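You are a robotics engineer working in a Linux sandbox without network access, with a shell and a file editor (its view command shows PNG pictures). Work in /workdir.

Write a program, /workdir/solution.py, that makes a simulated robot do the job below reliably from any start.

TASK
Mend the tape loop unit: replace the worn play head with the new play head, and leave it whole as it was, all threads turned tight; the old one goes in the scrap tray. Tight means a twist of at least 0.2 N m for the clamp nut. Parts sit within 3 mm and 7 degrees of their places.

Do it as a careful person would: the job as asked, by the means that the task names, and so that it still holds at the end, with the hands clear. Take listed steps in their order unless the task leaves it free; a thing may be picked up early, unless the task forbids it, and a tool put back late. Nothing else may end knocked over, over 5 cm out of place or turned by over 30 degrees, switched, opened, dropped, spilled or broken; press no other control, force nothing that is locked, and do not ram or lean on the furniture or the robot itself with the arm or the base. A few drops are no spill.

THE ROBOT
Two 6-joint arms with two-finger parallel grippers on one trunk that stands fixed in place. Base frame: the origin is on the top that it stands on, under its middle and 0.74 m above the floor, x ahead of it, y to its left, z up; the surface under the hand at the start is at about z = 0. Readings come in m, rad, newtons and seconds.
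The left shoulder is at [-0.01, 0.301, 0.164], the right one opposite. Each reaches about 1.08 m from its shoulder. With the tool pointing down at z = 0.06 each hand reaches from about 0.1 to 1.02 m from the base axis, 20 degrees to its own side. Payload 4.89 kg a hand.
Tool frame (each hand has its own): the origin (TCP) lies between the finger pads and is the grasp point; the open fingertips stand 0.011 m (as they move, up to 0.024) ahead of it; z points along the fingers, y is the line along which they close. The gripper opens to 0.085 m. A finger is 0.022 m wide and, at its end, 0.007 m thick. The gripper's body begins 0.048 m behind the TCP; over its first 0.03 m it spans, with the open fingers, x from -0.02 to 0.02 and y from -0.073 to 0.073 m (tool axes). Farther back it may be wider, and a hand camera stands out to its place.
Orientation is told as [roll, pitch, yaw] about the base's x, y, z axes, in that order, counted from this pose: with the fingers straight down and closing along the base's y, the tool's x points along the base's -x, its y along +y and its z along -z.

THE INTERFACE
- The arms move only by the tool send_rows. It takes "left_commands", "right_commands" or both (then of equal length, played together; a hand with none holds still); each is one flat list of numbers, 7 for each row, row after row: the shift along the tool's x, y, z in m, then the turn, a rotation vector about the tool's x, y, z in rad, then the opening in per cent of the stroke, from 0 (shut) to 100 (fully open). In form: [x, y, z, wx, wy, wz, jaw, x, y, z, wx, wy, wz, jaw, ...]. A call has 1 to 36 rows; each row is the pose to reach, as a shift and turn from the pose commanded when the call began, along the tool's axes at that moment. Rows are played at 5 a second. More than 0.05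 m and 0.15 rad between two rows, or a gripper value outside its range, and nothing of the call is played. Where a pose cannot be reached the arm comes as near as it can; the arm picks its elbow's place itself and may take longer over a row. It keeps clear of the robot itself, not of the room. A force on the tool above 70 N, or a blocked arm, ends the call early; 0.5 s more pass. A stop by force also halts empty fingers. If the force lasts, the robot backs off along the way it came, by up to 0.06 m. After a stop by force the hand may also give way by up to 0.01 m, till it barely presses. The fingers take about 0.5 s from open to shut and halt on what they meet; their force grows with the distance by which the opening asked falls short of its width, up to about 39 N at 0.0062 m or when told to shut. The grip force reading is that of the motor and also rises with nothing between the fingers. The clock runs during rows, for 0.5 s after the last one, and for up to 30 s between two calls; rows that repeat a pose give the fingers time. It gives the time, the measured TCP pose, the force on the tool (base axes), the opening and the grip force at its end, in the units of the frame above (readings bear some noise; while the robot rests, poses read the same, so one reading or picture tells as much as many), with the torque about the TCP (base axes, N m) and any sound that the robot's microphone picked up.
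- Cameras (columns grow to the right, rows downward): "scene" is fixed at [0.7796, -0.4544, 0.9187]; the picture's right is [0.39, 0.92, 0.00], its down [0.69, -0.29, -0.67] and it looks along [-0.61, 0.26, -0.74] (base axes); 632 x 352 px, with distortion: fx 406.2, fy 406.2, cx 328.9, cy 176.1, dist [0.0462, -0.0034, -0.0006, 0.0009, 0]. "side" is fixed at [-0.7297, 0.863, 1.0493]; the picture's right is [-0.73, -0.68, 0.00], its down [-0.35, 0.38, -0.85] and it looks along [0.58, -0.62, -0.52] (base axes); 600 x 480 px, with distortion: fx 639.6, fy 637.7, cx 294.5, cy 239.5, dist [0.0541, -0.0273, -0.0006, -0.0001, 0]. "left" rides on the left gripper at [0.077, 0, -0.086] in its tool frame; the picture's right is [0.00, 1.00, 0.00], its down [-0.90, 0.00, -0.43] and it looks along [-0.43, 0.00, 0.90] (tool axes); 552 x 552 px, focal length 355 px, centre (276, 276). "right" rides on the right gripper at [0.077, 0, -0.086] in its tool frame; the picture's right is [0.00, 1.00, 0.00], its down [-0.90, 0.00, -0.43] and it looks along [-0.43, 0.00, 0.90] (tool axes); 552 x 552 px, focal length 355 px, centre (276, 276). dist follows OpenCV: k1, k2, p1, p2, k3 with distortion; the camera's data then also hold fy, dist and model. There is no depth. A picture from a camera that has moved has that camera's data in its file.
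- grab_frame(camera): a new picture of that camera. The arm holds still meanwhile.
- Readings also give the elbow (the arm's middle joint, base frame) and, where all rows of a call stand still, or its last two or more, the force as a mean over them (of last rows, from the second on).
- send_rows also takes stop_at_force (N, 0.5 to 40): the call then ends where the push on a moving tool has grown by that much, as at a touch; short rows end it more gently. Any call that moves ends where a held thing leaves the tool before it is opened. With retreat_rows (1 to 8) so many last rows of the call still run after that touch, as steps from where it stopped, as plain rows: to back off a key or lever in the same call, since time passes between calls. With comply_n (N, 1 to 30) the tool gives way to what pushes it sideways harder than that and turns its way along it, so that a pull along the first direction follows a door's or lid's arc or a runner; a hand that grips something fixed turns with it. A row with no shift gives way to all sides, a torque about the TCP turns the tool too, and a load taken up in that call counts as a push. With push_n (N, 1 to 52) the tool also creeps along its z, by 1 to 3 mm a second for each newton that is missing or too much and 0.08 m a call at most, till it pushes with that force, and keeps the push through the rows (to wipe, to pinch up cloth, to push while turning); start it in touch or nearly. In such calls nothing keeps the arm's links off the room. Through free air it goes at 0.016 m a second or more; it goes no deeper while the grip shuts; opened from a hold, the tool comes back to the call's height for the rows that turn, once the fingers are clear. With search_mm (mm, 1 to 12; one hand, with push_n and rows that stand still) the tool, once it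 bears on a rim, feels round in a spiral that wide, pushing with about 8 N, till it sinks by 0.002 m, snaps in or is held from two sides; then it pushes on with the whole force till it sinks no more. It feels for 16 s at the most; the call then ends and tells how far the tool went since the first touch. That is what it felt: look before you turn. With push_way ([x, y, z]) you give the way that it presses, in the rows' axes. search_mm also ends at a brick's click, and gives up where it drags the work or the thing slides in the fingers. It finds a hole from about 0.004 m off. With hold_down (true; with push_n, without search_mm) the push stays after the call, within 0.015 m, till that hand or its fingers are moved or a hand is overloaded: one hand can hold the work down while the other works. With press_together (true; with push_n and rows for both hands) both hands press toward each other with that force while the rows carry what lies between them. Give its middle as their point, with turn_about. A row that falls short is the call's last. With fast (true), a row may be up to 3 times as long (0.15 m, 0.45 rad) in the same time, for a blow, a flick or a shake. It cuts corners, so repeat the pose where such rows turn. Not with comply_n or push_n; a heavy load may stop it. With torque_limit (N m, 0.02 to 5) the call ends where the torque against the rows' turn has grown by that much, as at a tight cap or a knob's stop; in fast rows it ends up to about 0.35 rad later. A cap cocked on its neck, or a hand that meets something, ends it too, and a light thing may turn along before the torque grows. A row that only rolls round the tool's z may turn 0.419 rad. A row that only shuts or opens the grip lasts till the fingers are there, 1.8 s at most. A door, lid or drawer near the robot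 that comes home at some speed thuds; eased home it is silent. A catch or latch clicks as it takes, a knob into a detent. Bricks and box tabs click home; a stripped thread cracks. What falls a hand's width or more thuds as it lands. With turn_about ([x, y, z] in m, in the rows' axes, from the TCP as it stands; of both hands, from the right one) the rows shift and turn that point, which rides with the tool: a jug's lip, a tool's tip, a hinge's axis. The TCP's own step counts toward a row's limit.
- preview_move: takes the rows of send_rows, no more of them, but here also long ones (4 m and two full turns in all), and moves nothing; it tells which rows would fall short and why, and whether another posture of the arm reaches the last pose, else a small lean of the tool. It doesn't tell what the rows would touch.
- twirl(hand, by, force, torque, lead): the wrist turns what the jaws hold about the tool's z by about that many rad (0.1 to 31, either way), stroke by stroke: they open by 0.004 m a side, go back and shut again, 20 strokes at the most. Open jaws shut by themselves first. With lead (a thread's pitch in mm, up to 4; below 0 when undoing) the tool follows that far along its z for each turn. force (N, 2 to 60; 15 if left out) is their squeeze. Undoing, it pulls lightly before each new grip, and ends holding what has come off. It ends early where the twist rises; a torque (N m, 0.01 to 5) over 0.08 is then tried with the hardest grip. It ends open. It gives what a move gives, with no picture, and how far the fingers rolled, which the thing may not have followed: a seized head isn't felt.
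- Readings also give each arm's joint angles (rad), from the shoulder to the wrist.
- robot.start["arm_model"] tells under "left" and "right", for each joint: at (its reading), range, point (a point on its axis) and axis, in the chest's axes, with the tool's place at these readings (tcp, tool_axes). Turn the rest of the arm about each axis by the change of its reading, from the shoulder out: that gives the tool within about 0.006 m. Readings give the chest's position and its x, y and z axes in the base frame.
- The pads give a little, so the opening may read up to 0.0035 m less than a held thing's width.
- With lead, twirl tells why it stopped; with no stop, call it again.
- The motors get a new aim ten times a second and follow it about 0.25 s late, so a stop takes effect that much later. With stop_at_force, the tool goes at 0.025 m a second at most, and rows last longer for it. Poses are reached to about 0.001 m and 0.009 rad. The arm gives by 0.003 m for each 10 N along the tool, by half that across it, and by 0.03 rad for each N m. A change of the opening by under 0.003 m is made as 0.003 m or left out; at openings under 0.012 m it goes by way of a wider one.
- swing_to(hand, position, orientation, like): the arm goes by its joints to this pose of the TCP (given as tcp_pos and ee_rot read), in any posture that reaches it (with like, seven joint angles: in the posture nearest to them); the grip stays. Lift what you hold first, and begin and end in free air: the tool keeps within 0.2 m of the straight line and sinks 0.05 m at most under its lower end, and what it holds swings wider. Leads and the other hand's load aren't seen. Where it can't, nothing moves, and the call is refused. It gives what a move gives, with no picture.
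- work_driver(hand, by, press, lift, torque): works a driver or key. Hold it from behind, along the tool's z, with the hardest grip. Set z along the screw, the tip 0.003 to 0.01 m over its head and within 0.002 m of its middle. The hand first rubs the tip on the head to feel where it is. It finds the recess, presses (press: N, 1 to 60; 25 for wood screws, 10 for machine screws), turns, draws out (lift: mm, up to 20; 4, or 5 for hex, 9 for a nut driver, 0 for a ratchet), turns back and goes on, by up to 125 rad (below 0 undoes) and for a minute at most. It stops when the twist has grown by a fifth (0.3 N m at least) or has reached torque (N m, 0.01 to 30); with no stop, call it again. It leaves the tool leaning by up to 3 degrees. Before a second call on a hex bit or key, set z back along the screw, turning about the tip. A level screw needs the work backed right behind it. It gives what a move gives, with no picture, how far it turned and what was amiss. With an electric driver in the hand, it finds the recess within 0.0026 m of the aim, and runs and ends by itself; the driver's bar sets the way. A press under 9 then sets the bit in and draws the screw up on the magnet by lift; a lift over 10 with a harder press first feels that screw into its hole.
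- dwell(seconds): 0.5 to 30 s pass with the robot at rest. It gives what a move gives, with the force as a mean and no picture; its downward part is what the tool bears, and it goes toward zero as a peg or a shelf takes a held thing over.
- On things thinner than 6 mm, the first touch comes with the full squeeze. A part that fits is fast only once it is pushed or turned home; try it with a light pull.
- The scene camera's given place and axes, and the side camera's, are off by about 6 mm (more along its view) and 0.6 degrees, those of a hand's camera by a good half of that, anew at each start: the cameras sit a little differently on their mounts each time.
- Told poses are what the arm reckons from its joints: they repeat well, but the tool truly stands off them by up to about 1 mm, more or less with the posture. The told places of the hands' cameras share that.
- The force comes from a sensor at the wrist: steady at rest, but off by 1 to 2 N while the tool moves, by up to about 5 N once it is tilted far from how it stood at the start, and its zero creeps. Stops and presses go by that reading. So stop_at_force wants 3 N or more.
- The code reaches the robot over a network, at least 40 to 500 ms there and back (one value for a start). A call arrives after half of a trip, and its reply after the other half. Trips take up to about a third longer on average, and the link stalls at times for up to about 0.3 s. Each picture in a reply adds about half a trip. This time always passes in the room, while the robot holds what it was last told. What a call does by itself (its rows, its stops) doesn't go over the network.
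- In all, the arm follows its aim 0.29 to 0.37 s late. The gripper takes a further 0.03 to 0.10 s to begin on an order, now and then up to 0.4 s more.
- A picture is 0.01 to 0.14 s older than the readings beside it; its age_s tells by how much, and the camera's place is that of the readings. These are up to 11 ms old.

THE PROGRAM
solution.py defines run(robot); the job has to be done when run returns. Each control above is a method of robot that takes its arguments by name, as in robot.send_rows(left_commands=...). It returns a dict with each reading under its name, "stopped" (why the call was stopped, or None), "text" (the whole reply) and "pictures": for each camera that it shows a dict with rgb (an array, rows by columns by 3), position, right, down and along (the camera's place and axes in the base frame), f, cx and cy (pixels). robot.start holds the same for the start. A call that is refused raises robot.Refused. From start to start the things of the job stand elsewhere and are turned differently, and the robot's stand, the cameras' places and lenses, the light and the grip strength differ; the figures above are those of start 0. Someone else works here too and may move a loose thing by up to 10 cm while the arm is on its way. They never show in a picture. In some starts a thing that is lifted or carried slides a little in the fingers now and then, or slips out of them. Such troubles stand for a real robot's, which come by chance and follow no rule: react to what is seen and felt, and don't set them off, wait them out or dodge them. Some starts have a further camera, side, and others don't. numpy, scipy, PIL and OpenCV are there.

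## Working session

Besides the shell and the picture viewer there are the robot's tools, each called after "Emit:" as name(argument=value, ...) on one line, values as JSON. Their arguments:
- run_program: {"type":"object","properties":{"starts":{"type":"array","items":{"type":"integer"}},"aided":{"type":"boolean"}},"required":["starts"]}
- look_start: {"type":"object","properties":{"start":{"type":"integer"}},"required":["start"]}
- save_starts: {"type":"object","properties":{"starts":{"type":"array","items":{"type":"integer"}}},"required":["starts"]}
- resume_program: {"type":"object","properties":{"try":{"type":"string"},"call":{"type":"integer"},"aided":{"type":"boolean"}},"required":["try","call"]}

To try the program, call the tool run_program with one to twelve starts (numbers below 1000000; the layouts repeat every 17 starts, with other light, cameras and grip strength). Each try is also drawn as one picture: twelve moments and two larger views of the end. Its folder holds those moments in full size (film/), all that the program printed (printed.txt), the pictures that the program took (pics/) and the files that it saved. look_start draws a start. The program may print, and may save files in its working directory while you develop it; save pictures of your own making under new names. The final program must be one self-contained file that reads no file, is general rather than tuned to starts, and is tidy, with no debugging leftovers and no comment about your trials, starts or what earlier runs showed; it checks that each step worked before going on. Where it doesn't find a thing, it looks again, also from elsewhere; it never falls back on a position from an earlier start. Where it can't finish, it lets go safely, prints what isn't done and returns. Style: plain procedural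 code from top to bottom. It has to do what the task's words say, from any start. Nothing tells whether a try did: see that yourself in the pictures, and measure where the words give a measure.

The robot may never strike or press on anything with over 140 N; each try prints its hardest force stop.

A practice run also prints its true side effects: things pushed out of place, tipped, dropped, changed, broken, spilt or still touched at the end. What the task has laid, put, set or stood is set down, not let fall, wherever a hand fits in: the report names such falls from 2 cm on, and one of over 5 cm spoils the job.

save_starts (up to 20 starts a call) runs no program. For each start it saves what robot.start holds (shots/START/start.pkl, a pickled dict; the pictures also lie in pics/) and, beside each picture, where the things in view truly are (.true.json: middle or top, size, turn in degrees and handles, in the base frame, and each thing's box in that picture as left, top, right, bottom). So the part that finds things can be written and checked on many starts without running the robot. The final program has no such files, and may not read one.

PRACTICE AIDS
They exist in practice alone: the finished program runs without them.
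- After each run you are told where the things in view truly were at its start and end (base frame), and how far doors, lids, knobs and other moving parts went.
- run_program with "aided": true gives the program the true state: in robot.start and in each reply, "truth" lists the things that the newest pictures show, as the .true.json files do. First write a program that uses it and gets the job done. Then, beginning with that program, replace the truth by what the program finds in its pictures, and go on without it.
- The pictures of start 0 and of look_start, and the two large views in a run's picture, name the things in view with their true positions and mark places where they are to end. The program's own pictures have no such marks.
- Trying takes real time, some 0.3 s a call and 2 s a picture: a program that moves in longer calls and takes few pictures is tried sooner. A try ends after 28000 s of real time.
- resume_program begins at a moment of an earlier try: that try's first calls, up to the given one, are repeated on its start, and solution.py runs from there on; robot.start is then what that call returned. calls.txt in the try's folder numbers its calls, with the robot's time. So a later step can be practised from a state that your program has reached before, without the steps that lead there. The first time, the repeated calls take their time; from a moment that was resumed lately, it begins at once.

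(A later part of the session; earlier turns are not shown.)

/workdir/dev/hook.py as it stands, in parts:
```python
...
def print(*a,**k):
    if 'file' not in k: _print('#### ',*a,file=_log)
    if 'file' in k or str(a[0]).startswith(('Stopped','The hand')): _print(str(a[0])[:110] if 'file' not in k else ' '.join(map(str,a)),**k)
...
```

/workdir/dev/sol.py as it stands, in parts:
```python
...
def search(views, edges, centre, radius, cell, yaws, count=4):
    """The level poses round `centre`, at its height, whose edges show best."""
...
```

```bash
cd /workdir; sed -n 330,800p dev/sol.py
```

```text
            top = np.maximum(top, inside * (pose[2, 3] + height))
    return top


def rests(pose):
    """Whether there is a surface under a pose, at its height."""
    heights = [0.0]
    for name, (half_x, half_y, height) in FLOORS.items():
        if name in state['things']:
            x, y = np.abs(between(state['things'][name], pose)[:2, 3])
            beyond = max(x - half_x, y - half_y)
            if beyond < 0.004:
                heights = [height] + (heights if beyond > -0.004 else [])
    return any(abs(pose[2, 3] - height) < 0.002 for height in heights)


def find(name, views, centre, radius, known=None):
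    """The best match for a thing round `centre`, as quality, shape and pose.

    With `known`, only the shape, the height and the turn that it is believed to have are tried.
    """
    astray = known is None and name in SEATS
    shapes = ['head', *LYING] if astray and 'head' in name else [shape_of(name)]
    levels = [0.0 if known is None else known[2, 3]] + [floor[2] for floor in FLOORS.values() if astray]
    twins = [pose for other, pose in state['things'].items()
             if other != name and other.split()[-1] == name.split()[-1]]
    found = [(0.0, shapes[0], frame())]
    for shape in shapes:
        edges = EDGES[shape]
        if name == 'worn head':
            edges = np.column_stack([edges[:, :6], np.tile(DULL, (len(edges), 1))])
        size = np.hypot(edges[:, 0], edges[:, 1]).max()
        cell = float(np.clip(size / 45, 0.001, 0.006))
        period = PERIODS.get(shape, PI)
        if shape == 'nut':
            yaws = [0.0]
        elif known is not None:
            yaws = yaw_of(known) + np.arange(-0.3, 0.3, 1.8 * cell / size)
        elif shape in ('unit', 'leaflet'):
            yaws = np.arange(-0.8, 0.8, 1.8 * cell / size) - PI / 2
        else:
            yaws = np.arange(0, period, 1.8 * cell / size)
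        starts = [start for level in levels
                  for start in search(views, edges, np.r_[centre[:2], level], radius, cell, yaws)
                  if (not astray or rests(start)) and all(gap(start, twin) > 0.015 for twin in twins)]
        slack = np.array([0.004, 0.004, 0.0003, 0.001, 0.001, 0.001 if shape == 'nut' else 0.08])
        for start in starts + [known] * (known is not None):
            pose, quality = fit(views, edges, start, slack, (3, 2, 2) if size < 0.03 else (10, 5, 3, 2, 2))
            quality = quality * (tinted(views, edges, pose, name) if astray else 1) + 0.03 * (start is known)
            yaw = yaw_of(pose)
            if name in state['things']:
                before = yaw_of(state['things'][name])
                yaw = before if shape == 'nut' else before + wrap(yaw - before, period)
            found.append((quality, shape, frame([*pose[:2, 3], start[2, 3]], yaw)))
    return max(found, key=lambda match: match[0])


def note(name, views, centre, radius, known=None, least=0.5):
    """Look for a thing in these views and, if it is there, remember its place."""
    quality, shape, pose = find(name, views, centre, radius, known)
    if quality < least:
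        return False
    if shape in LYING and shape_of(name) not in LYING:
        # A head that has toppled lies with its top away from where it stood.
        if (pose[:3, 3] - state['stood']) @ pose[:3, 0] < 0:
            pose = pose @ frame(yaw=PI)
    state['things'][name], state['shapes'][name] = pose, shape
    return True


def map_table(views):
    """Mark the bare wood that hangs together with the table round the unit."""
    points = lattice(*TABLE, [0]).reshape(len(TABLE[0]), len(TABLE[1]), 3)
    tones, seen = [], []
    for view in views:
        pixels = project(view, points)
        tones.append(sample(view['tone'], pixels))
        seen.append(visible(view, pixels))
    tones, seen = np.array(tones), np.array(seen)
    away = np.linalg.norm(points - where('unit')[:3, 3], axis=-1)
    state['wood'] = np.median(tones[seen & (away < 0.35) & (roof(points, 0.03) == 0)], axis=0)
    bare = np.zeros(away.shape, bool)
    for tone, shown in zip(tones - state['wood'], seen):
        light = tone[..., 0].astype(np.float32)
        even = cv2.morphologyEx(light, cv2.MORPH_GRADIENT, np.ones((3, 3))) < 0.25
        bare |= shown & even & (light > -0.7) & (np.abs(tone[..., 1:]) < [0.2, 0.12]).all(-1)
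    bare = cv2.erode((bare & (roof(points, 0) == 0)).astype(np.uint8), np.ones((5, 5)), borderValue=0)
    labels = cv2.connectedComponents(bare)[1]
    state['bare'] = np.isin(labels, labels[(bare > 0) & (away < 0.25)])


# ---------------------------------------------------------------- moving the hand

DOWN = np.diag([-1.0, 1.0, -1.0, 1.0])
UP = np.array([0, 0, 1.0, 0, 0])
STROKE = 0.085
ARM_FOOT = np.array([0.06, 0.42])
TABLE = (np.arange(0.08, 0.7, 0.005), np.arange(-0.5, 0.66, 0.005))
TURN_ROOM = "left joints allow a turn about the tool's z of"


def hand_pose(hand):
    return frame(hand[:3], hand[3], hand[4]) @ DOWN


def hand_of(pose, near_yaw=0.0):
    yaw, back = yaw_of(pose), -pose[:3, 2]
    lean = np.arctan2(back[0] * np.cos(yaw) + back[1] * np.sin(yaw), back[2])
    return np.r_[pose[:3, 3], near_yaw + wrap(yaw - near_yaw), lean]


def reading(name):
    return np.array(state['reply'][state['side'] + '_' + name], float)


def measured():
    roll, pitch, yaw = reading('ee_rot')
    return frame(reading('tcp_pos'), yaw, pitch, roll) @ DOWN


def here():
    joints = reading('joint angles')
    return hand_of(state['aim'], joints[-1] - joints[0])


def use(side):
    state['side'] = side
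    state['aim'], state['opening'] = measured(), min(STROKE, float(reading('grip_width')))


def rows_for(hands):
    rows, turn = [], np.array([0, 0, 0, 1.0])
    for hand in hands:
        step = between(state['aim'], hand_pose(hand))
        quaternion = Rotation.from_matrix(step[:3, :3]).as_quat()
        turn = quaternion if quaternion @ turn > 0 else -quaternion
        sine = np.linalg.norm(turn[:3]) + 1e-12
        rows += [*step[:3, 3], *(2 * np.arctan2(sine, turn[3]) * turn[:3] / sine),
                 100 * state['opening'] / STROKE]
    return {state['side'] + '_commands': [float(value) for value in rows]}


def line(goals, step, turn=0.13, start=None):
    hands, last = [], here() if start is None else start
    for goal in goals:
        change = goal - last
        count = int(max(np.linalg.norm(change[:3]) / step, np.linalg.norm(change[3:]) / turn)) + 1
        hands += [last + change * (i + 1) / count for i in range(count)]
        last = goal
    return hands


def reachable(hands):
    picks = np.unique(np.linspace(0, len(hands) - 1, 36).round().astype(int))
    try:
        answer = state['robot'].preview_move(**rows_for([hands[i] for i in picks]))
    except state['robot'].Refused:
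        return False
    return 'every row' in answer['text']


def play(hands, **options):
    """Play rows; tell whether a touch or a torque that was asked for ended them."""
    for first in range(0, len(hands), 36):
        part = hands[first:first + 36]
        reply = state['reply'] = state['robot'].send_rows(**rows_for(part), **options)
        state['snapped'] |= 'snap' in reply['text']
        short = any('out of reach' in key for key in reply)
        freed = reply['stopped'] or short or 'push_n' in options
        state['aim'] = measured() if freed else hand_pose(part[-1])
        if state['held'] and state['opening'] == 0 and reading('grip_width') < 0.01:
            name, offset = state['held']
            state['held'] = None
            if name not in state['seated']:
                pose = measured() @ offset
                state['things'][name] = frame([*pose[:2, 3], 0], yaw_of(pose))
                state['lost'].add(name)
                state['stood'] = pose[:3, 3]
            raise Mishap(f'the {name} slipped out of the fingers')
        if reply['stopped'] and options:
            return True
        if reply['stopped'] or short:
            raise Mishap(f"a move ended early: {reply['stopped'] or 'out of reach'}")
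    return False


def move(*goals, step=0.03, turn=0.13, **options):
    return play(line(goals, step, turn), **options)


def settle():
    """In free air, draw the aim toward the measured pose, so that small errors don't add up."""
    error = to_twist(between(state['aim'], measured()))
    large = np.linalg.norm(error[:3]) > 0.0015 or np.linalg.norm(error[3:]) > 0.015
    state['aim'] = state['aim'] @ to_pose(error * (1.0 if large else 0.4))


def set_opening(opening):
    state['opening'] = opening
    play([here()])


def look():
    picture = state['robot'].grab_frame(camera='left')['pictures']['left']
    return make_view(picture, float(reading('grip_width')))


def filled(half_x, half_y, heights, middle=0.0):
    return lattice(middle + np.linspace(-half_x, half_x, 2 + int(half_x / 0.012)),
                   np.linspace(-half_y, half_y, 2 + int(half_y / 0.012)), heights)


def hull(opening, loaded=True):
    """Points on the fingers, gripper, camera, wrist and load, in the tool's frame."""
    points = [filled(0.011, opening / 2 + 0.008, [0.024, 0]), filled(0.015, opening / 2 + 0.028, [-0.022]),
              filled(0.02, 0.073, [-0.048]), filled(0.04, 0.073, [-0.085]),
              filled(0.022, 0.025, [-0.068], 0.078), filled(0.05, 0.05, [-0.15]),
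              lattice([-0.09, 0, 0.09], [-0.09, 0, 0.09], [-0.21])]
    if state['held'] and loaded:
        name, offset = state['held']
        half_x, half_y, _, height = BLOCKS[name.split()[-1]][0]
        points.append(apply(offset, filled(half_x, half_y, [0, height])))
    return np.vstack(points)


def headroom(hands, opening, margin, without=()):
    """How far the hand, at each of these poses, is above the table and what stands on it."""
    points = hull(opening)
    points = np.array([apply(hand_pose(hand), points) for hand in hands])
    return (points[..., 2] - roof(points, margin, without)).min(1)


def route(goal, then=()):
    """Rows to a goal that keep low but clear of everything, or None if the arm can't follow any."""
    start = here()
    step = 0.02 if state['held'] else 0.04
    opening = float(reading('grip_width')) if state['held'] else STROKE
    routes = []
    for via in [None, (0.27, 0.0), (0.27, 0.15), (0.3, 0.3), (0.4, 0.42)]:
        middle = (start + goal) / 2
        if via:
            middle[:2] = via
        hands = np.array([start] + line([middle, goal], step))
        clear = hands[:, 2] - headroom(hands, opening, 0.025) + 0.02
        heights = np.maximum(hands[:, 2], np.max([clear, np.r_[clear[1:], 0], np.r_[0, clear[:-1]]], 0))
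        hands[:, 2] = np.minimum(np.maximum.accumulate(heights), np.maximum.accumulate(heights[::-1])[::-1])
        length = np.linalg.norm(np.diff(hands[:, :3], axis=0), axis=1).sum()
        routes.append((length + 4 * hands[:, 2].max(), hands))
    for _, hands in sorted(routes, key=lambda entry: entry[0])[:3]:
        rows = line([*hands, goal], 1.2 * step, 0.14)
        if reachable(rows + list(then)):
            return rows
    return None


def windings(goal):
    """The goal with each count of whole wrist turns that the joint may allow, the nearest first."""
    reach = goal[:2] - ARM_FOOT
    pan = -np.arctan2(reach[1], reach[0]) - np.arcsin(min(1.0, 0.134 / np.linalg.norm(reach)))
    yaws = [yaw for yaw in wrap(goal[3]) + np.array([-2 * PI, 0, 2 * PI]) if abs(yaw + pan) < 3.1]
    return [np.r_[goal[:3], yaw, goal[4]] for yaw in sorted(yaws, key=lambda yaw: abs(yaw + pan))]


def travel(goal, sink=0.0):
    """Go to a goal from which the hand can sink by so much; tell whether there was a way."""
    for wound in windings(goal):
        rows = route(wound, [wound - sink * UP])
        if rows:
            if not state['held']:
                state['opening'] = STROKE
            play(rows)
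            settle()
            return True
    return False


def hover(goal, least):
    """The pose over a goal, at least so much higher, where hand and load are clear of everything."""
    opening = float(reading('grip_width')) if state['held'] else STROKE
    return goal + UP * max(least, 0.02 - headroom([goal], opening, 0.025)[0])


def rise(step=0.01):
    move(hover(here(), 0.0), step=step)
    settle()


def line_up(goal):
    over = np.r_[goal[:2], here()[2], goal[3:]]
    move(over, over, step=0.015)
    settle()


def push(force, rows, **options):
    """Press along the fingers, then ease off again."""
    play([here()] * rows, push_n=force, **options)
    move(here() + 0.0003 * max(0.0, reading('force')[2] - 1.5) * UP)
    state['aim'] = measured()


def view_from(target, distance, yaw, lean):
    """The pose of the hand at which its camera looks at a point."""
    hand = np.array([0, 0, 0, yaw, lean], float)
    hand[:3] = target - apply(hand_pose(hand), CAMERA + distance * CAMERA_AXIS)
    return hand


CAMERA = np.array([0.077, 0, -0.086])
CAMERA_AXIS = np.array([-0.4307, 0, 0.9025])


# ---------------------------------------------------------------- looking round

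SURVEY = np.array([[0.55, 0.35, 0.42, 0, 0.3], [0.36, 0.33, 0.42, 0, 0.2],
                   [0.3, 0.0, 0.42, 0, 0.15], [0.27, -0.22, 0.36, 0, 0.15]])
SECOND_SURVEY = np.array([[0.33, -0.25, 0.42, -0.6, 0.05], [0.36, 0.05, 0.42, -0.8, 0.05],
                          [0.42, 0.3, 0.42, 0.5, 0.1], [0.42, 0.5, 0.42, 0.6, 0.35]])
WORKPLACE = np.array([0.35, 0.08])


def park_right_arm():
    use('right')
    start = here()
    move(np.r_[start[:2], 0.5, 0, 0], np.array([0.3, -0.25, 0.6, 0.3, 0]),
         np.array([0, -0.235, 0.6, 1.2, 0]), step=0.045)
    use('left')


def survey(stations):
    """Pictures of the whole table, taken from above all that stands on it."""
    views = []
    if not state['held']:
        state['opening'] = STROKE
    for station in stations:
        start = here()
        rows = line([np.r_[start[:2], max(start[2], station[2]), start[3:]], station], 0.045)
        if reachable(rows):
            play(rows)
            settle()
            views.append(look())
        elif travel(station):
            views.append(look())
    return views


def look_at(target, distance, turns=(0.0,)):
    """Pictures of a point from the arm's side of it, at these turns from the arm's line."""
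    bearing = np.arctan2(*(target[:2] - ARM_FOOT)[::-1])
    views = []
    for turn in turns:
        for lean in (0.2, 0.5, 0.8):
            station = view_from(target, distance, max(bearing, -0.6) + turn, lean)
            if travel(hover(station, 0.0)):
                views.append(look())
                break
    return views


def hunt(name):
    """Find a thing that isn't where it was thought to be: near by first, then everywhere."""
    if name in state['things']:
        last = state['things'][name][:3, 3]
        for distance, radius, turns in ((0.25, 0.13, (0, 0.7)), (0.36, 0.22, (-0.6, 0.3)))[name == 'unit':]:
            if note(name, look_at(last, distance, turns), last, radius):
                state['lost'].discard(name)
                return
    for stations in (SURVEY, SECOND_SURVEY):
        if note(name, survey(stations), WORKPLACE, 0.5):
            state['lost'].discard(name)
            return
    raise Trouble(f'the {name} is nowhere to be seen')


def calibrate(views):
    """Fit the unit, with its cover on, and the camera's mount to each other."""
    edges = np.vstack([EDGES['unit'], placed(EDGES['cover'], SEATS['cover'])])
    slack = np.array([0.01, 0.01, 0.0005, 0.001, 0.001, 0.05])
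    mount_slack = np.array([0.003, 0.003, 0.005, 0.006, 0.006, 0.006])
    state['mount'] = np.eye(4)
    unit, quality = fit(views, edges, where('unit'), slack, (12, 8, 5, 3, 2, 2), mount_slack)
    state['things']['unit'] = frame([*unit[:2, 3], 0], yaw_of(unit))
    return quality > 0.55


def take_stock():
    """Find the things on the table."""
    views = []
    for stations in (SURVEY, SECOND_SURVEY):
        views += survey(stations)
        if (note('unit', views, WORKPLACE, 0.45, least=0.15) and calibrate(views)
                and note('leaflet', views, WORKPLACE, 0.45, least=0.35)):
            break
    else:
        raise Mishap('the unit or its leaflet is not to be seen')
    unit, close = where('unit'), []
    for turn, along in ((PI, 0.03), (PI / 2, 0), (0, -0.03), (-PI / 2, 0)):
        if travel(view_from(apply(unit, np.array([along, 0, 0.085])), 0.25, yaw_of(unit) + turn, 0.1)):
            close.append(look())
    if len(close) < 2 or not calibrate(close):
        raise Mishap('the unit was not where it had been')
    map_table(views)
    note('tray', views, WORKPLACE, 0.5)
    if note('pad', views, WORKPLACE, 0.5):
        state['stood'] = where('pad')[:3, 3]
        if not note('new head', views, state['stood'], 0.15):
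            state['things']['new head'] = where('pad')
    if 'tray' not in state['things']:
        hunt('tray')
    hunt('new head')


def confirm(name):
    """Measure a thing anew from where the hand is. If it has gone, find it and answer False."""
    known = where(name)
    if not note(name, [look()], known[:3, 3], 0.02, known, least=0.45):
        hunt(name)
        return False
    if state['held'] and gap(known, where(name)) < 0.002:
        # A load hides much of the picture, so the measurement without it stands.
        state['things'][name] = known
    return True


# ---------------------------------------------------------------- taking and laying down

def upright_grips(name):
    """Grips from straight above, as poses of the hand in the part's frame, the handiest first."""
    shape = shape_of(name)
    if shape in LYING:
        return []
    turns = np.arange(8) * PI / 4 if shape == 'nut' else (0, PI)
    grips = [hand_pose([0, 0, GRIP[shape], turn, 0]) for turn in turns]
    return sorted(grips, key=lambda grip: abs(wrap(yaw_of(where(name) @ grip) + 0.7)))


def slanted_grip(turn, lean, tip_height=0.0, ahead=0.0, along=0.0):
    """A grip with the fingertips at this height, or as low as the table lets them go."""
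    tip = [along - ahead * np.cos(turn), -ahead * np.sin(turn), max(tip_height, 0.003 + 0.011 * abs(np.sin(lean)))]
    return hand_pose([*tip, turn, lean]) @ frame([0, 0, -0.024])


def awkward_grips(name):
    """Grips that only serve to move a part. A lying head stands once the slant is reversed."""
    shape = shape_of(name)
    if shape in LYING:
        slants = [(0, 0.87), (0, 0.79), (0, 0.96), (PI, -0.62), (0, 0), (PI, 0), (0, 0.4), (PI, 0.4), (PI, 0.8)]
        return [slanted_grip(turn, lean, along=-0.003) for turn, lean in slants]
    half_x, _, _, height = BLOCKS[shape][0]
    turns = np.arange(8) * PI / 4 if shape == 'nut' else (0, PI, PI / 2, -PI / 2) if shape == 'head' else (0, PI)
    ahead = 0.008 if height < 0.02 else 0.0
    return [slanted_grip(turn, lean, 0.7 * height * (height > 0.02), ahead * np.sign(lean), along)
            for along in ([0, half_x / 2, -half_x / 2] if half_x > 0.02 else [0])
            for lean in (0.35, 0.6, 0.8, -0.35, 0) for turn in turns]


def width_in(name, grip):
    half_x, half_y = BLOCKS[shape_of(name)][0][:2]
    return 2 * (half_y if abs(grip[1, 1]) > 0.7 else half_x)


def opening_for(name, grip):
    spare = 0.03 if name == 'cover' else 0.008 if 'head' in name and name in state['seated'] else 0.016
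    return width_in(name, grip) + spare


def go_over(name, grips):
    """Bring the open hand over the first of these grips that has room and is in reach."""
    for grip in grips:
        goal = hand_of(where(name) @ grip)
        if name in state['seated'] or headroom([goal], opening_for(name, grip), 0.004, [name])[0] > -0.001:
            over = hover(goal, 0.05)
```

```bash
cd /workdir; cat dev/hook.py dev/tu.py dev/mk.sh dev/lg.sh
```

```text
# ======================= DEV HOOK (not part of the final program)
import pickle as _pk, sys as _sys, time as _time, traceback as _tb
_log=open('log.txt','w',buffering=1)
def L(*a): print(*a,file=_log)
_D={'n':0,'pic':0,'truth':{},'t':0}
def _r(x,k=1000,d=1): return np.round(np.array(x,float)*k,d).tolist()
_TN={'cover':'head cover','left nut':'clamp nut','right nut':'clamp nut','bar':'clamp bar','shield':'head shield','worn head':'worn play head','new head':'new play head','unit':'tape loop unit','tray':'scrap tray','pad':'spare head pad','leaflet':'echo leaflet'}
def _true(name,near):
    c=[t for t in _D.get('now',[]) if t['name']==_TN[name]]
    return min(c,key=lambda t:np.linalg.norm(np.array(t['centre'])-near)) if c else None
class _Proxy:
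    def __init__(s,r): s.r=r; s.start=r.start; s.Refused=r.Refused
    def __getattr__(s,name):
        def call(**kw):
            _D['n']+=1
            who='<'.join([f.name for f in _tb.extract_stack()[-8:-1][::-1] if f.name not in('play','wrapped','retry','run','_run','<module>','call','main')][:3])
            try: rep=getattr(s.r,name)(**kw)
            except s.r.Refused as e: L(_D['n'],who,'REFUSED',str(e)[:200]); raise
            if name=='preview_move':
                if 'every row' not in rep['text']: L(_D['n'],'preview:',rep['text'].replace('\n',' ')[27:100])
                return rep
            if 'truth' in rep:
                _D['now']=rep['truth']; held=state.get('held'); cnt={}
                for t in rep['truth']:
                    if 'centre' not in t or 'lead' in t['name'] and 'board' not in t['name'] or 'plug' in t['name']: continue
                    k=t['name']
                    if k=='clamp nut':
                        old=_D.get('nuts',[])
                        if len(old)==2 and not(held and 'nut' in held[0]) and min(np.linalg.norm(np.array(o)-t['centre']) for o in old)>.0035: L('   !!MOVED nut',old,'->',t['centre'],t.get('tilt'))
                        continue
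                    o=_D['truth'].get(k)
                    if held and _TN[held[0]]==k: _D['truth'][k]=t; continue
                    if o is None: _D['truth'][k]=t
                    elif np.linalg.norm(np.array(o['centre'])-t['centre'])>.0035 or abs(o.get('tilt',0)-t.get('tilt',0))>5:
                        L('   !!MOVED',k,o['centre'],o.get('yaw'),o.get('tilt'),'->',t['centre'],t.get('yaw'),t.get('tilt')); _D['truth'][k]=t
                _D['nuts']=[t['centre'] for t in rep['truth'] if t['name']=='clamp nut']
            if name=='grab_frame':
                _D['pic']+=1; p=dict(rep['pictures'][kw['camera']]); img=p.pop('rgb')
                cv2.imwrite('v%03d.png'%_D['pic'],img[:,:,::-1])
                _pk.dump(dict(pic=p,truth=rep.get('truth',[]),width=float(reading('grip_width')),tcp=measured(),state={k:v for k,v in state.items() if k not in('robot','reply')}),open('v%03d.pkl'%_D['pic'],'wb'))
                L(_D['n'],who,'PIC',_D['pic']); return rep
            sd=state.get('side','left'); n=len(kw.get(sd+'_commands',[]))//7
            opt={k:v for k,v in kw.items() if 'commands' not in k}
            ex=[l for l in rep['text'].split('\n') if not l.startswith(('left_','right_','time','chest','left joints','right joints','head pan','truth'))]
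            ih=''
            if state.get('held'):
                nm,off=state['held']; ro,pi,ya=rep['left_ee_rot']; T=frame(rep['left_tcp_pos'],ya,pi,ro)@DOWN
                c=apply(T@off,np.array([0,0,BLOCKS[nm.split()[-1]][0][3]/2])); t=_true(nm,c)
                if t: ih='IH %s y%.0f t%s'%(_r((np.array(t['centre'])-c)@T[:3,:3],d=0),np.degrees(wrap(np.radians(t['yaw'])-yaw_of(T@off),PI/2)) if 'nut' not in nm else 0,t['tilt'])
            L(_D['n'],'t%.0f'%rep['time'],who,n,opt or '',_r(rep[sd+'_tcp_pos']),_r(rep[sd+'_ee_rot'][1:],1,2),'F',rep[sd+'_force'],'T',rep[sd+'_ft_torque'][2],'w',_r(rep[sd+'_grip_width']),ih,' '.join(ex)[:200])
            return rep
        return call
_find=find
def find(name,views,centre,radius,known=None):
    t0=_time.process_time(); q,shape,pose=_find(name,views,centre,radius,known)
    c=apply(pose,np.array([0,.012 if name=='unit' else 0,0])); t=_true(name,c)
    L('   FIND',name,'r',radius,'q %.2f'%q,shape,_r(pose[:3,3]),'%.1f'%np.degrees(yaw_of(pose)),('ERR %s %.1f tilt %s'%(_r(c[:2]-t['centre'][:2]),np.degrees(wrap(yaw_of(pose)-np.radians(t['yaw']),PI/2)),t['tilt'])) if t else '','%.1fs'%(_time.process_time()-t0))
    return q,shape,pose
_retry=retry
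def retry(step,*a,**k):
    L('==== STEP',step.__name__,*a,'t',state['reply']['time']); return _retry(step,*a,**k)
_print=print
def print(*a,**k):
    if 'file' not in k: _print('#### ',*a,file=_log)
    if 'file' in k or str(a[0]).startswith(('Stopped','The hand')): _print(str(a[0])[:110] if 'file' not in k else ' '.join(map(str,a)),**k)
_run=run
def run(robot):
    try: _run(_Proxy(robot))
    except Exception: L(_tb.format_exc()); raise
    L('==== END t',state['reply']['time'],'mount',_r(to_twist(state['mount'])))
import sys,pickle,time,glob,os; sys.path.insert(0,'/workdir/dev')
import numpy as np, cv2
np.set_printoptions(precision=2,suppress=True,linewidth=200)
def load(M,f):
    d=pickle.load(open(f,'rb')); v=M.make_view(d['pictures']['left'],d['last']['left_grip_width'] if 'last' in d else 0.085); v['truth']={t['name']:t for t in d.get('truth',[])}; v['last']=d.get('last'); v['name']=f
    return v
def crop(M,v,edges,T,half,size=300,text=''):
    c=M.apply(T,edges[:,:3].mean(0)); uv=M.project(v,c); d=np.linalg.norm(c-v['told'][:3,3]); s=size/(2*half*v['f']/d)
    A=np.array([[-s,0,size/2+s*uv[0]],[0,-s,size/2+s*uv[1]]])
    im=cv2.warpAffine(v['rgb'][:,:,::-1],A,(size,size),flags=cv2.INTER_CUBIC); im=np.ascontiguousarray((255*np.clip(im/max(np.percentile(im,99.5),1),0,1)**.7).astype(np.uint8))
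    t=M.trace(v,edges,T,2)
    for i,p in enumerate(M.project(v,M.apply(T,edges[:,:3]))@A[:,:2].T+A[:,2]):
        if np.abs(p).max()<1e4: cv2.circle(im,(int(p[0]),int(p[1])),1,(0,255,0) if t['weights'][i]>.3 and abs(t['offsets'][i])<1.2 else (0,0,255) if t['seen'][i] else (255,0,0),-1)
    cv2.putText(im,text,(3,14),0,.45,(255,255,0),1)
    return im
def sheet(ims,cols,out='/workdir/tmp/m.png'):
    ims=list(ims)
    while len(ims)%cols: ims.append(ims[0]*0)
    cv2.imwrite(out,np.vstack([np.hstack(ims[i:i+cols]) for i in range(0,len(ims),cols)]))
def rundir(s): return f'/workdir/runs/{"008" if s in (2,3,8,11) else "013"}_start{s}'
def loadv(M,run,n,restore=True):
    f=f'/workdir/runs/{run}/v{n:03d}'; d=pickle.load(open(f+'.pkl','rb')); p=dict(d['pic'],rgb=cv2.imread(f+'.png')[:,:,::-1])
    v=M.make_view(p,d['width']); v['truth']=d['truth']; v['st']=d['state']; v['tcp']=d['tcp']
    if restore: M.state.update(pickle.loads(pickle.dumps(d['state'])))
    return v
def full(M,v,edges,T,size=552,text=''):
    im=np.ascontiguousarray((255*(v['rgb'][::-1,::-1,::-1]/255)**.7).astype(np.uint8)); im=cv2.resize(im,(size,size),interpolation=cv2.INTER_CUBIC); k=size/552
    t=M.trace(v,edges,T,2)
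    for i,p in enumerate((551.5-M.project(v,M.apply(T,edges[:,:3])))*k):
        if np.abs(p).max()<1e4: cv2.circle(im,(int(p[0]),int(p[1])),1,(0,255,0) if t['weights'][i]>.3 and abs(t['offsets'][i])<1.2 else (0,0,255) if t['seen'][i] else (255,0,0),-1)
    cv2.putText(im,text,(3,14),0,.45,(255,255,0),1)
    return im
#!/bin/sh
cd /workdir; cat dev/sol.py dev/hook.py $@ > solution.py; python3 -m py_compile solution.py
#!/bin/sh
# lg.sh dir from-regex nlines
awk -v pat="$2" '$0~pat{on=1} on' /workdir/runs/$1/log.txt | grep -v "wind_back\|line_up" | sed -e 's/stopped in row [0-9]* (left hand): the force.*/STOP/' -e "s/'//g" -e 's/, / /g' -e 's/stop_at_force/saf/' -e 's/move<//' -e 's/\.0\b//g' | cut -c1-${4:-170} | head -${3:-30}
```

```bash
cd /workdir; sed -n 800,1140p dev/sol.py
```

```text
            over = hover(goal, 0.05)
            if travel(over, over[2] - goal[2]):
                return grip
    return None


def approach(name):
    """Bring the hand over an upright grip on a part; if there is none, move the part first."""
    for _ in range(8):
        if name in state['lost']:
            hunt(name)
        landmark = 'unit' if name in state['seated'] else name
        grip = go_over(name, upright_grips(name))
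        if grip is not None:
            if confirm(landmark):
                return grip
            continue
        grip = None if name in state['seated'] else go_over(name, awkward_grips(name))
        if grip is None:
            raise Trouble(f'the hand cannot get at the {name}')
        if confirm(name):
            grasp(name, grip)
            rise()
            lay_down()
    raise Trouble(f'the {name} cannot be brought to hand')


def grasp(name, grip):
    """From over a part, come down and shut the fingers on it."""
    pose, shape, opening = where(name), shape_of(name), opening_for(name, grip)
    goal = hand_of(pose @ grip, here()[3])
    state['opening'] = opening
    line_up(goal)
    if move(goal, step=0.005, stop_at_force=6) and measured()[2, 3] > goal[2] + 0.003:
        raise Mishap(f'the fingers met something on their way to the {name}')
    set_opening(0.0)
    if abs(reading('grip_width') - width_in(name, grip)) > (0.006 if shape in LYING else 0.003):
        set_opening(opening)
        if name not in state['seated']:
            state['lost'].add(name)
        raise Mishap(f'the fingers did not close on the {name}')
    # The fingers centre the part between them and square it to themselves.
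    offset = np.linalg.inv(grip)
    offset[[0, 2], 3] = between(measured(), pose)[[0, 2], 3]
    if shape in LYING:
        offset = offset @ TIPPED
    state['held'] = name, offset
    state['things'].pop(name, None)
    state['shapes'].pop(name, None)


def take(name):
    grasp(name, approach(name))


def release(pose):
    """Open the fingers, note where the part is and draw back."""
    name = state['held'][0]
    state['held'] = None
    set_opening(float(reading('grip_width')) + (0.03 if name == 'cover' else 0.008 if pose is None else 0.014))
    if pose is not None:
        state['things'][name] = pose
    rise(0.015)


def free_spots(poses, grips):
    """Where the held part may be laid on bare wood in one of these poses, with room for these grips."""
    name = state['held'][0]
    spots = lattice(TABLE[0][::2], TABLE[1][::2], [0])[state['bare'][::2, ::2].ravel()]
    spots = spots[np.linalg.norm(spots[:, :2] - ARM_FOOT, axis=1) > 0.26]
    half_x, half_y, _, height = BLOCKS[name.split()[-1]][0]
    body = filled(half_x, half_y, [0, height])
    others = [other for other in state['things'] if other not in ('new head', 'tray')]
    start = apply(where('unit'), np.array([-0.2, 0.1, 0]))
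    choices = []
    for rank, pose in enumerate(poses):
        foot = spots[:, None] + apply(pose, body)
        cells = ((foot[..., :2] - [TABLE[0][0], TABLE[1][0]]) / 0.005).round().astype(int)
        cells = np.clip(cells, 0, np.array(state['bare'].shape) - 1)
        good = state['bare'][cells[..., 0], cells[..., 1]].all(1)
        good &= (roof(foot, 0.018) == 0).all(1) & (roof(foot, 0.025 + height, others) == 0).all(1)
        if 'head' in name:
            good &= (roof(foot, 0.09) < 0.04).all(1)
        hand = spots[good][:, None] + np.vstack([apply(pose @ grip, hull(2 * half_y + 0.018, False)) for grip in grips])
        tops = roof(hand, 0.012)
        clear = ((tops == 0) | (hand[..., 2] > tops + 0.012)).all(1)
        for spot in spots[good][clear]:
            distance = np.linalg.norm(spot - start)
            cost = abs(distance - 0.38) + 0.2 * abs(spot[1] - 0.4) if name == 'cover' else distance
            cost += 2 * max(0.0, 0.32 - np.linalg.norm(spot[:2] - ARM_FOOT))
            choices.append((cost + 0.005 * rank, rank, spot))
    picked = []
    for _, rank, spot in sorted(choices, key=lambda choice: choice[0]):
        if len(picked) < 25 and all(rank != other or np.linalg.norm(spot - taken) > 0.06 for other, taken in picked):
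            picked.append((rank, spot))
    return [frame(spot) @ poses[rank] for rank, spot in picked]


def lower_onto(pose):
    """From over its place, lower the held part till it touches; tell whether it stands there."""
    goal = hand_of(pose @ np.linalg.inv(state['held'][1]), here()[3])
    line_up(goal)
    touched = move(goal - 0.01 * UP, step=0.003, stop_at_force=4)
    return touched and measured()[2, 3] < goal[2] + 0.009


def bring_over(pose, least):
    goal = hand_of(pose @ np.linalg.inv(state['held'][1]))
    over = hover(goal, least)
    return travel(over, over[2] - goal[2])


def lay_down():
    """Set the held part on a free place of the table; a head that can't be stood up is laid flat."""
    name, offset = state['held']
    grips, base = [np.linalg.inv(offset)], np.eye(4)
    tipped = not -0.85 < hand_of(grips[0])[4] < 1.0
    if tipped:
        base = TIPPED
        grips.append(between(TIPPED, slanted_grip(0, 0.87)))
    else:
        grips.append(hand_pose([0, 0, GRIP[name.split()[-1]], yaw_of(grips[0]), 0]))
    turn = 0.0 if tipped else yaw_of(grips[0])
    yaws = np.array([0, -1, 1, -2] if tipped else [0, -2, 2, 4, -1, 1, -3, 3]) * PI / 4
    for pose in free_spots([frame(yaw=yaw - turn) @ base for yaw in yaws], grips):
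        if bring_over(pose, 0.025):
            if lower_onto(pose):
                release(pose @ np.linalg.inv(base))
                if 'head' in name:
                    state['shapes'][name] = LYING[0] if tipped else 'head'
                    state['stood'] = pose[:3, 3]
                    state['lost'].add(name)
                return
            rise()
    raise Trouble(f'there is no free place for the {name}')


def empty_hand():
    if state['held'] and state['held'][0] in state['seated']:
        release(None)
    elif state['held']:
        rise()
        lay_down()


def retry(step, *arguments, tries=6):
    """Do a step; after a mishap, get the hand free and empty and do it again."""
    for _ in range(tries):
        try:
            empty_hand()
            return step(*arguments)
        except Mishap as mishap:
            print(f'Trying again, as {mishap}.')
            last = mishap
            if not state['held']:
                rise()
    raise Trouble(f'{last}, time after time')


# ---------------------------------------------------------------- the steps of the job

PITCH = 0.001


def turn_nut(angle, rate=0.4, **options):
    """Turn the hand about the stud, clockwise from above, and follow the thread."""
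    return move(here() - angle * np.array([0, 0, PITCH / (2 * PI), 1, 0]), turn=rate, **options)


def wind_back(way):
    """Open, turn the hand as far as it goes against this way of turning, and shut again."""
    room = state['reply'][TURN_ROOM][1 if way > 0 else 0] + 0.15 * way
    state['opening'] = 0.036
    play([here()] + line([here() - [0, 0, 0, room, 0]], 1, 0.4))
    set_opening(0.0)


def unscrew():
    turned = 0.0
    while turned < 12 * 2 * PI:
        wind_back(-1)
        stroke = state['reply'][TURN_ROOM][1] + 0.15
        turn_nut(stroke)
        turned -= stroke
        if turned > 4.5 * 2 * PI:
            start, before = here(), reading('force')[2]
            move(start + 0.003 * UP)
            if reading('force')[2] > before - 3.5:
                return
            move(start)
    raise Trouble('a nut does not come undone')


def screw_on():
    turned = 0.0
    while turned < 12 * 2 * PI:
        wind_back(1)
        start, stroke = here()[3], state['reply'][TURN_ROOM][0] - 0.15
        rate = 0.4 if turned + stroke < 5.2 * 2 * PI else 0.15
        stopped = turn_nut(stroke, rate, torque_limit=0.12)
        turned += start - here()[3]
        if stopped and tighten():
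            return
    raise Trouble('a nut does not come tight')


def tighten():
    """Turn on in small steps till the twist is well over what is asked."""
    if state['reply'][TURN_ROOM][0] < 1.5:
        wind_back(1)
    twist = 0.0
    for _ in range(12):
        turn_nut(0.1)
        twist = reading('ft_torque')[2]
        if twist > 0.27:
            break
    return twist > 0.22


def take_out(name):
    """Take a part off the unit and lift it clear."""
    take(name)
    if name in state['seated']:
        if 'nut' in name:
            unscrew()
            state['held'] = name, between(measured(), frame(measured()[:3, 3] - [0, 0, GRIP['nut']]))
        move(here() + 0.012 * UP, step=0.002)
        del state['seated'][name]
    rise(0.006)


def remove(name):
    if name in state['seated'] or name in state['lost']:
        take_out(name)
        lay_down()


def scrap_worn_head():
    name = 'worn head'
    take_out(name)
    tray, turn = where('tray'), yaw_of(np.linalg.inv(state['held'][1]))
    for quarter in sorted(np.arange(4) * PI / 2, key=lambda yaw: abs(wrap(yaw_of(tray) + yaw + 0.4))):
        place = frame([0, 0, FLOORS['tray'][2]], quarter - turn)
        if bring_over(tray @ place, 0.09):
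            if not confirm('tray'):
                raise Mishap('the tray was not where it had been')
            if not lower_onto(where('tray') @ place):
                raise Mishap('the worn head did not reach the floor of the tray')
            release(where('tray') @ place)
            return
    raise Trouble('the tray is out of reach')


def fit_in(name):
    """Bring a part to its seat and feel it in; it is still held afterwards."""
    take(name)
    rise()
    seat = SEATS[name]
    if 'nut' in name:
        seat = seat @ frame([0, 0, 0.006], -yaw_of(np.linalg.inv(state['held'][1])) + PI / 2)
    for _ in range(4):
        if not bring_over(where('unit') @ seat, 0.02):
            raise Mishap(f'the seat of the {name} is out of reach')
        if not confirm('unit'):
            continue
        goal = hand_of(where('unit') @ seat @ np.linalg.inv(state['held'][1]), here()[3])
        line_up(goal)
        move(goal - 0.006 * UP, step=0.003, stop_at_force=4)
        if measured()[2, 3] > goal[2] + 0.004:
            push(6, 3, search_mm=4)
        if measured()[2, 3] < goal[2] + 0.004:
            state['seated'][name] = SEATS[name]
            return
        rise(0.006)
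    raise Mishap(f'the {name} does not go into its seat')


def press_cover():
    set_opening(0.0)
    top = apply(where('unit'), np.array([0, 0, 0.137 + 0.024]))
    move(np.r_[top[:2], here()[2:]])
    move(np.r_[top, here()[3:]] - 0.005 * UP, step=0.003, stop_at_force=4)
    for force in (25, 38, 50):
        if not state['snapped']:
            push(force, 12)
    rise()
    if not state['snapped']:
        raise Trouble('the cover does not snap home')


def refit(name):
    state['snapped'] = False
    if name in state['seated']:
        take(name)
    else:
        fit_in(name)
    if 'nut' in name:
        screw_on()
    elif name != 'cover':
        push(12, 6)
    release(None)
    set_opening(STROKE)
    confirm('unit')
    if name == 'cover':
        press_cover()


def let_go():
    """Set down whatever is held and lift the hand clear."""
    try:
        empty_hand()
    except Trouble:
        if state['held']:
            move(here() * (1 - UP), step=0.004, stop_at_force=4)
            release(None)
    rise()
    travel(SURVEY[1])


def run(robot):
    state.update(robot=robot, reply=robot.start, mount=np.eye(4), wood=np.zeros(3), held=None,
                 snapped=False, stood=np.zeros(3), things={}, shapes={}, lost=set(),
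                 seated={name: seat for name, seat in SEATS.items() if name != 'new head'})
    outer = ['cover', 'left nut', 'right nut', 'bar', 'shield']
    steps = [('move the right arm aside', park_right_arm), ('find the things', take_stock),
             ('stand the new head up', approach, 'new head')]
    steps += [(f'take off the {name}', remove, name) for name in outer]
    steps += [('put the worn head in the scrap tray', scrap_worn_head)]
    steps += [(f'fit the {name}', refit, name) for name in ['new head'] + outer[::-1]]
    try:
        while steps:
            retry(*steps[0][1:])
            steps.pop(0)
    except (Trouble, robot.Refused) as trouble:
        print(f'Stopped, as {trouble}. Not done: ' + '; '.join(step[0] for step in steps) + '.')
    try:
        let_go()
    except (Trouble, robot.Refused) as trouble:
        print(f'The hand could not be drawn back, as {trouble}.')
```

View /workdir/tmp/m.png

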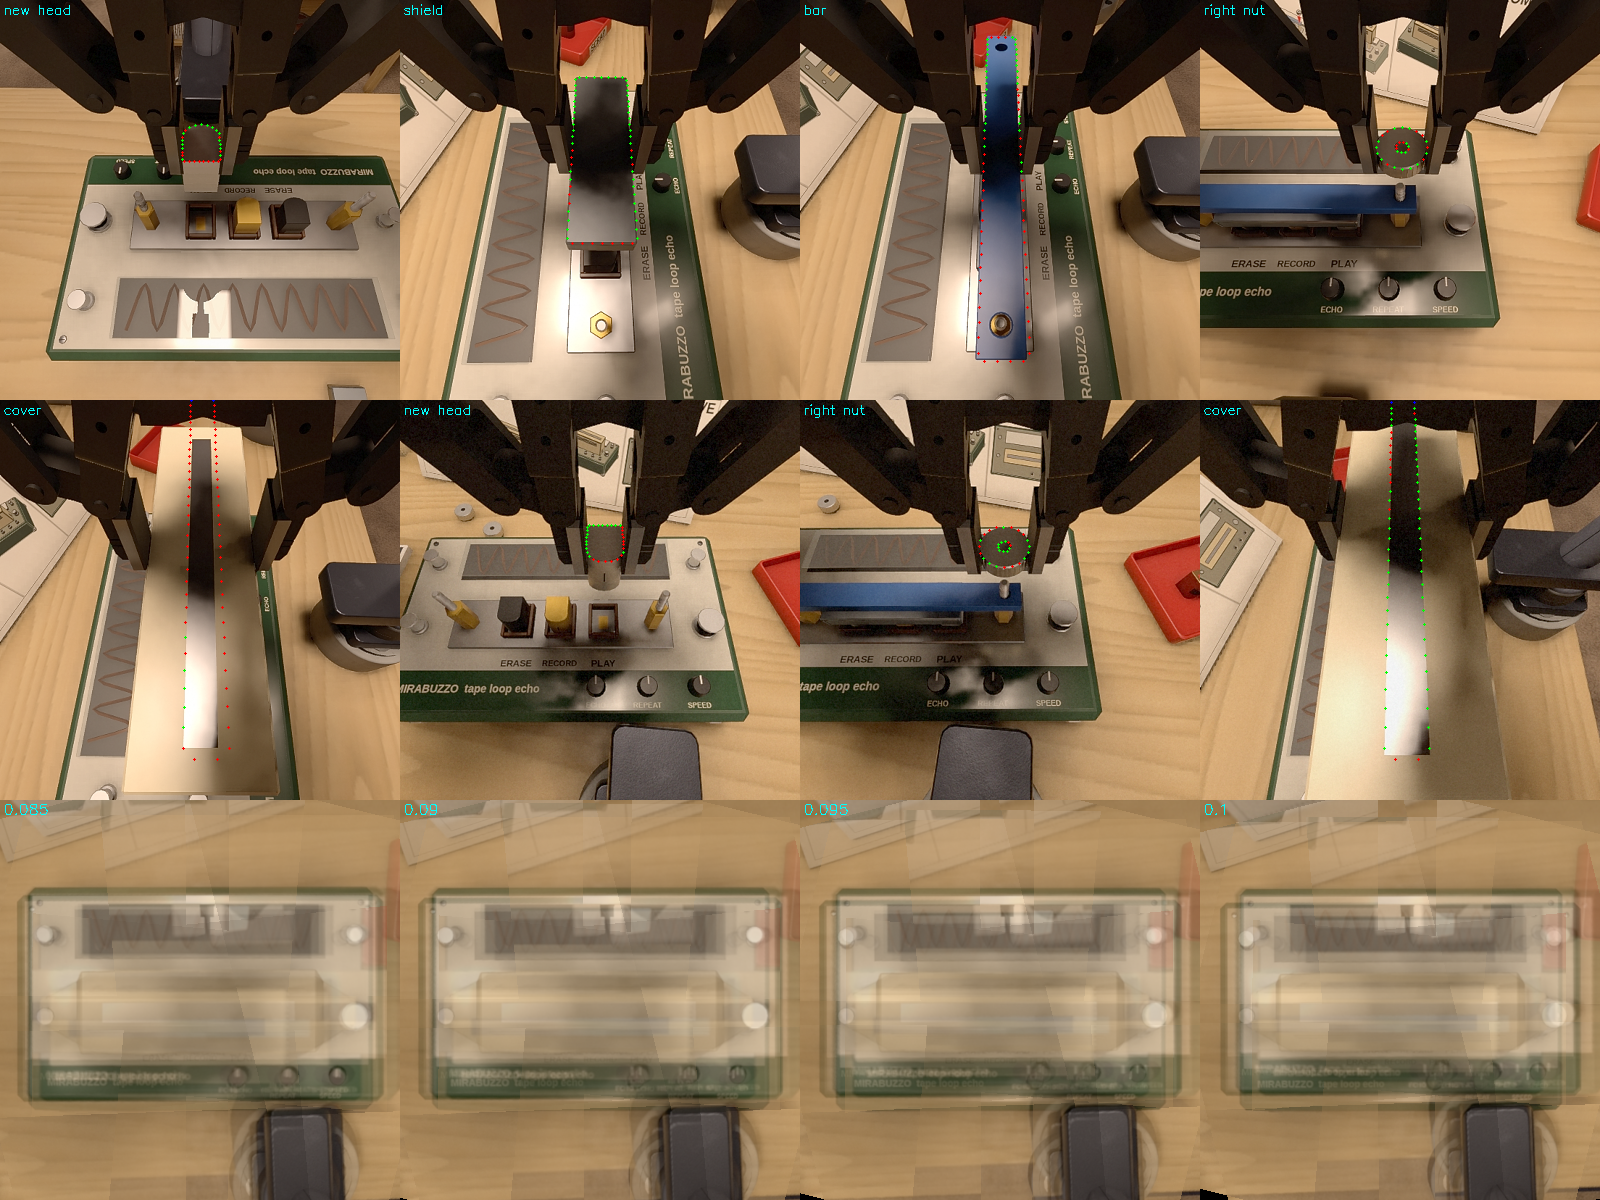

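```bash
cd /workdir; cat dev/t8.py; for s in 0 2 8 11 1 13; do echo "--- $s"; grep -E "####|==== END|MOVED" runs/015_start$s/log.txt | cut -c1-170 | head -20; done
```

```text
from tu import *
import sol as M
from sol import *
ims=[]
def held_pics(run):
    L=open(f'../runs/{run}/log.txt').read().split('\n'); return [int(l.split()[-1]) for l in L if 'confirm<fit_in PIC' in l]
for run,sel in (('015_start11',[0,1,2,3,-1]),('015_start13',[0,3,-1])):
    P=held_pics(run)
    for i in sel:
        v=loadv(M,run,P[i]); name,off=state['held']; E=EDGES[name.split()[-1]]
        M_vis=M.visible; M.visible=lambda v,p:(p>4).all(-1)&(p<547).all(-1)
        ims.append(full(M,v,E,v['tcp']@off,400,name)); M.visible=M_vis
vs=[loadv(M,'015_start8',n) for n in (5,6,7,8,16)]; U=where('unit')
for z in (.085,.09,.095,.1):
    P=apply(U,lattice(np.linspace(-.16,.16,400),np.linspace(.17,-.15,400),[z])).reshape(400,400,3).transpose(1,0,2); acc=0;n=1e-3
    for v in [loadv(M,'015_start8',k,False) for k in (3,4,5,6,7,8)]:
        uv=project(v,P); m=visible(v,uv)[...,None]; acc=acc+sample(v['rgb'],uv)*m; n=n+m
    im=np.ascontiguousarray((255*(acc/n/255)**.7).astype(np.uint8)[...,::-1]); cv2.putText(im,str(z),(3,14),0,.5,(255,255,0),1); ims.append(im)
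sheet(ims,4)
--- 0
   !!MOVED new play head [0.16, 0.183, 0.011] -86.0 90 -> [0.144, 0.094, 0.009] -75.0 90
####  Trying again, as the fingers did not close on the new head.
####  Stopped, as the hand cannot get at the new head. Not done: stand the new head up; take off the cover; take off the left nut; take off the right nut; take off the ba
==== END t 79.9 mount [0.1, 0.0, 1.9, -2.5, -2.8, 1.8]
--- 2
####  Stopped, as the hand cannot get at the new head. Not done: stand the new head up; take off the cover; take off the left nut; take off the right nut; take off the ba
==== END t 63.5 mount [1.4, -1.0, 6.8, -1.6, 0.0, -1.2]
--- 8
####  Trying again, as the cover does not go into its seat.
####  Trying again, as the cover does not go into its seat.
####  Trying again, as the cover does not go into its seat.
####  Trying again, as the cover does not go into its seat.
####  Trying again, as the cover does not go into its seat.
####  Trying again, as the cover does not go into its seat.
####  Stopped, as the cover does not go into its seat, time after time. Not done: fit the cover.
==== END t 1637.0 mount [2.0, 1.3, 4.2, 12.9, 1.7, -0.2]
--- 11
####  Trying again, as the cover slipped out of the fingers.
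   !!MOVED head cover [0.472, 0.145, 0.105] -170.0 123 -> [0.461, 0.266, 0.026] -140.0 90
####  Stopped, as the hand cannot get at the cover. Not done: fit the cover.
==== END t 869.3 mount [1.2, 0.8, -1.0, -0.4, -2.1, -0.7]
--- 1
####  Stopped, as the hand cannot get at the new head. Not done: stand the new head up; take off the cover; take off the left nut; take off the right nut; take off the ba
==== END t 59.6 mount [1.7, 0.4, -8.5, 6.3, 2.2, -3.0]
--- 13
####  Trying again, as the cover does not go into its seat.
####  Trying again, as the cover does not go into its seat.
####  Trying again, as the cover does not go into its seat.
####  Stopped, as the unit is nowhere to be seen. Not done: fit the cover.
==== END t 1303.6 mount [1.6, 1.4, -3.1, 3.2, 7.4, 3.3]
```

```bash
cd /workdir; grep -l "slipped\|left the tool\|leaves" runs/*/log.txt runs/*/printed.txt 2>/dev/null; for f in runs/014_start0 runs/015_start11; do echo "--- $f"; grep -n -B7 -A4 "slipped" $f/log.txt | cut -c1-260 | head -40; done; echo; python3 - <<'E'
import re,glob
for f in sorted(glob.glob('runs/01[45]*/log.txt')):
    last=None;step=''
    for l in open(f):
        if l.startswith('==== STEP'): step=l.strip()
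        m=re.search(r'IH \[(.*?)\] y(\S+) t(\S+)',l)
        if m:
            v=[float(x) for x in m[1].split(',')]
            if (max(map(abs,v))>3 or float(m[3])>3) and (last is None or max(abs(a-b) for a,b in zip(v,last))>2) and 'nut' not in step: print(f[5:17],step[10:40],l.split()[0],l.split()[2],m[0])
            last=v
E
```

```text
runs/015_start11/log.txt
runs/005_start0/printed.txt
runs/010_start0/printed.txt
--- runs/014_start0
--- runs/015_start11
405-410 look<look_at<hunt PIC 61
406-   FIND unit r 0.22 q 0.37 unit [15.1, -180.3, 0.0] -89.5 ERR [-170.9, -214.2] -0.5 tilt 0 0.2s
407-412 t843 survey<hunt<confirm 16  [549.5, 349.9, 419.8] [0.3, 0.0] F [0.0, -0.2, -1.4] T 0.03 w 52.1 IH [-1.0, 0.0, 26.0] y0 t18 
408-413 look<survey<hunt PIC 62
409-415 t846 survey<hunt<confirm 6  [359.6, 329.9, 419.4] [0.2, 0.0] F [-0.1, -0.3, -1.0] T 0.02 w 52.1 IH [-1.0, 0.0, 25.0] y-0 t12 
410-416 look<survey<hunt PIC 63
411-418 t849 survey<hunt<confirm 9  [311.4, 62.1, 420.3] [0.16, -0.0] F [-0.1, -0.1, -0.4] T 0.02 w 0.0 IH [-209.0, 82.0, 263.0] y10 t123 heard: thud stopped in row 8 (left hand): the held thing left the tool; the commanded pose is now the measured one
412:####  Trying again, as the cover slipped out of the fingers.
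413-   !!MOVED head cover [0.472, 0.145, 0.105] -170.0 123 -> [0.461, 0.266, 0.026] -140.0 90
414-419 t850 move<rise 1  [311.5, 62.1, 420.3] [0.16, -0.0] F [0.2, 0.1, 0.0] T 0.02 w 0.0  
415-421 t853 travel<look_at<hunt 10  [299.7, 63.3, 145.5] [0.2, -0.6] F [-0.1, -0.3, -0.1] T 0.01 w 85.1  
416-422 look<look_at<hunt PIC 64

014_start0/l ready_new_head t 34.6 53 move<rise<ready_new_head IH [-1.0, 1.0, -1.0] y-1 t90
014_start4/l refit shield t 410.4 263 travel<bring_over<fit_in IH [-1.0, 0.0, 4.0] y-0 t0
014_start7/l ready_new_head t 31.0 38 move<rise<ready_new_head IH [-1.0, -0.0, 0.0] y6 t90
014_start7/l refit shield t 465.7 252 travel<bring_over<fit_in IH [-0.0, 0.0, 4.0] y-0 t0
015_start11/ approach new head t 49.6 38 move<rise<approach IH [1.0, 0.0, -1.0] y-0 t89
015_start11/ refit cover t 733.5 337 move<rise<fit_in IH [0.0, -1.0, 18.0] y0 t0
015_start11/ refit cover t 733.5 385 travel<look_at<hunt IH [-0.0, -0.0, 23.0] y-0 t12
015_start11/ refit cover t 733.5 418 survey<hunt<confirm IH [-209.0, 82.0, 263.0] y10 t123
```

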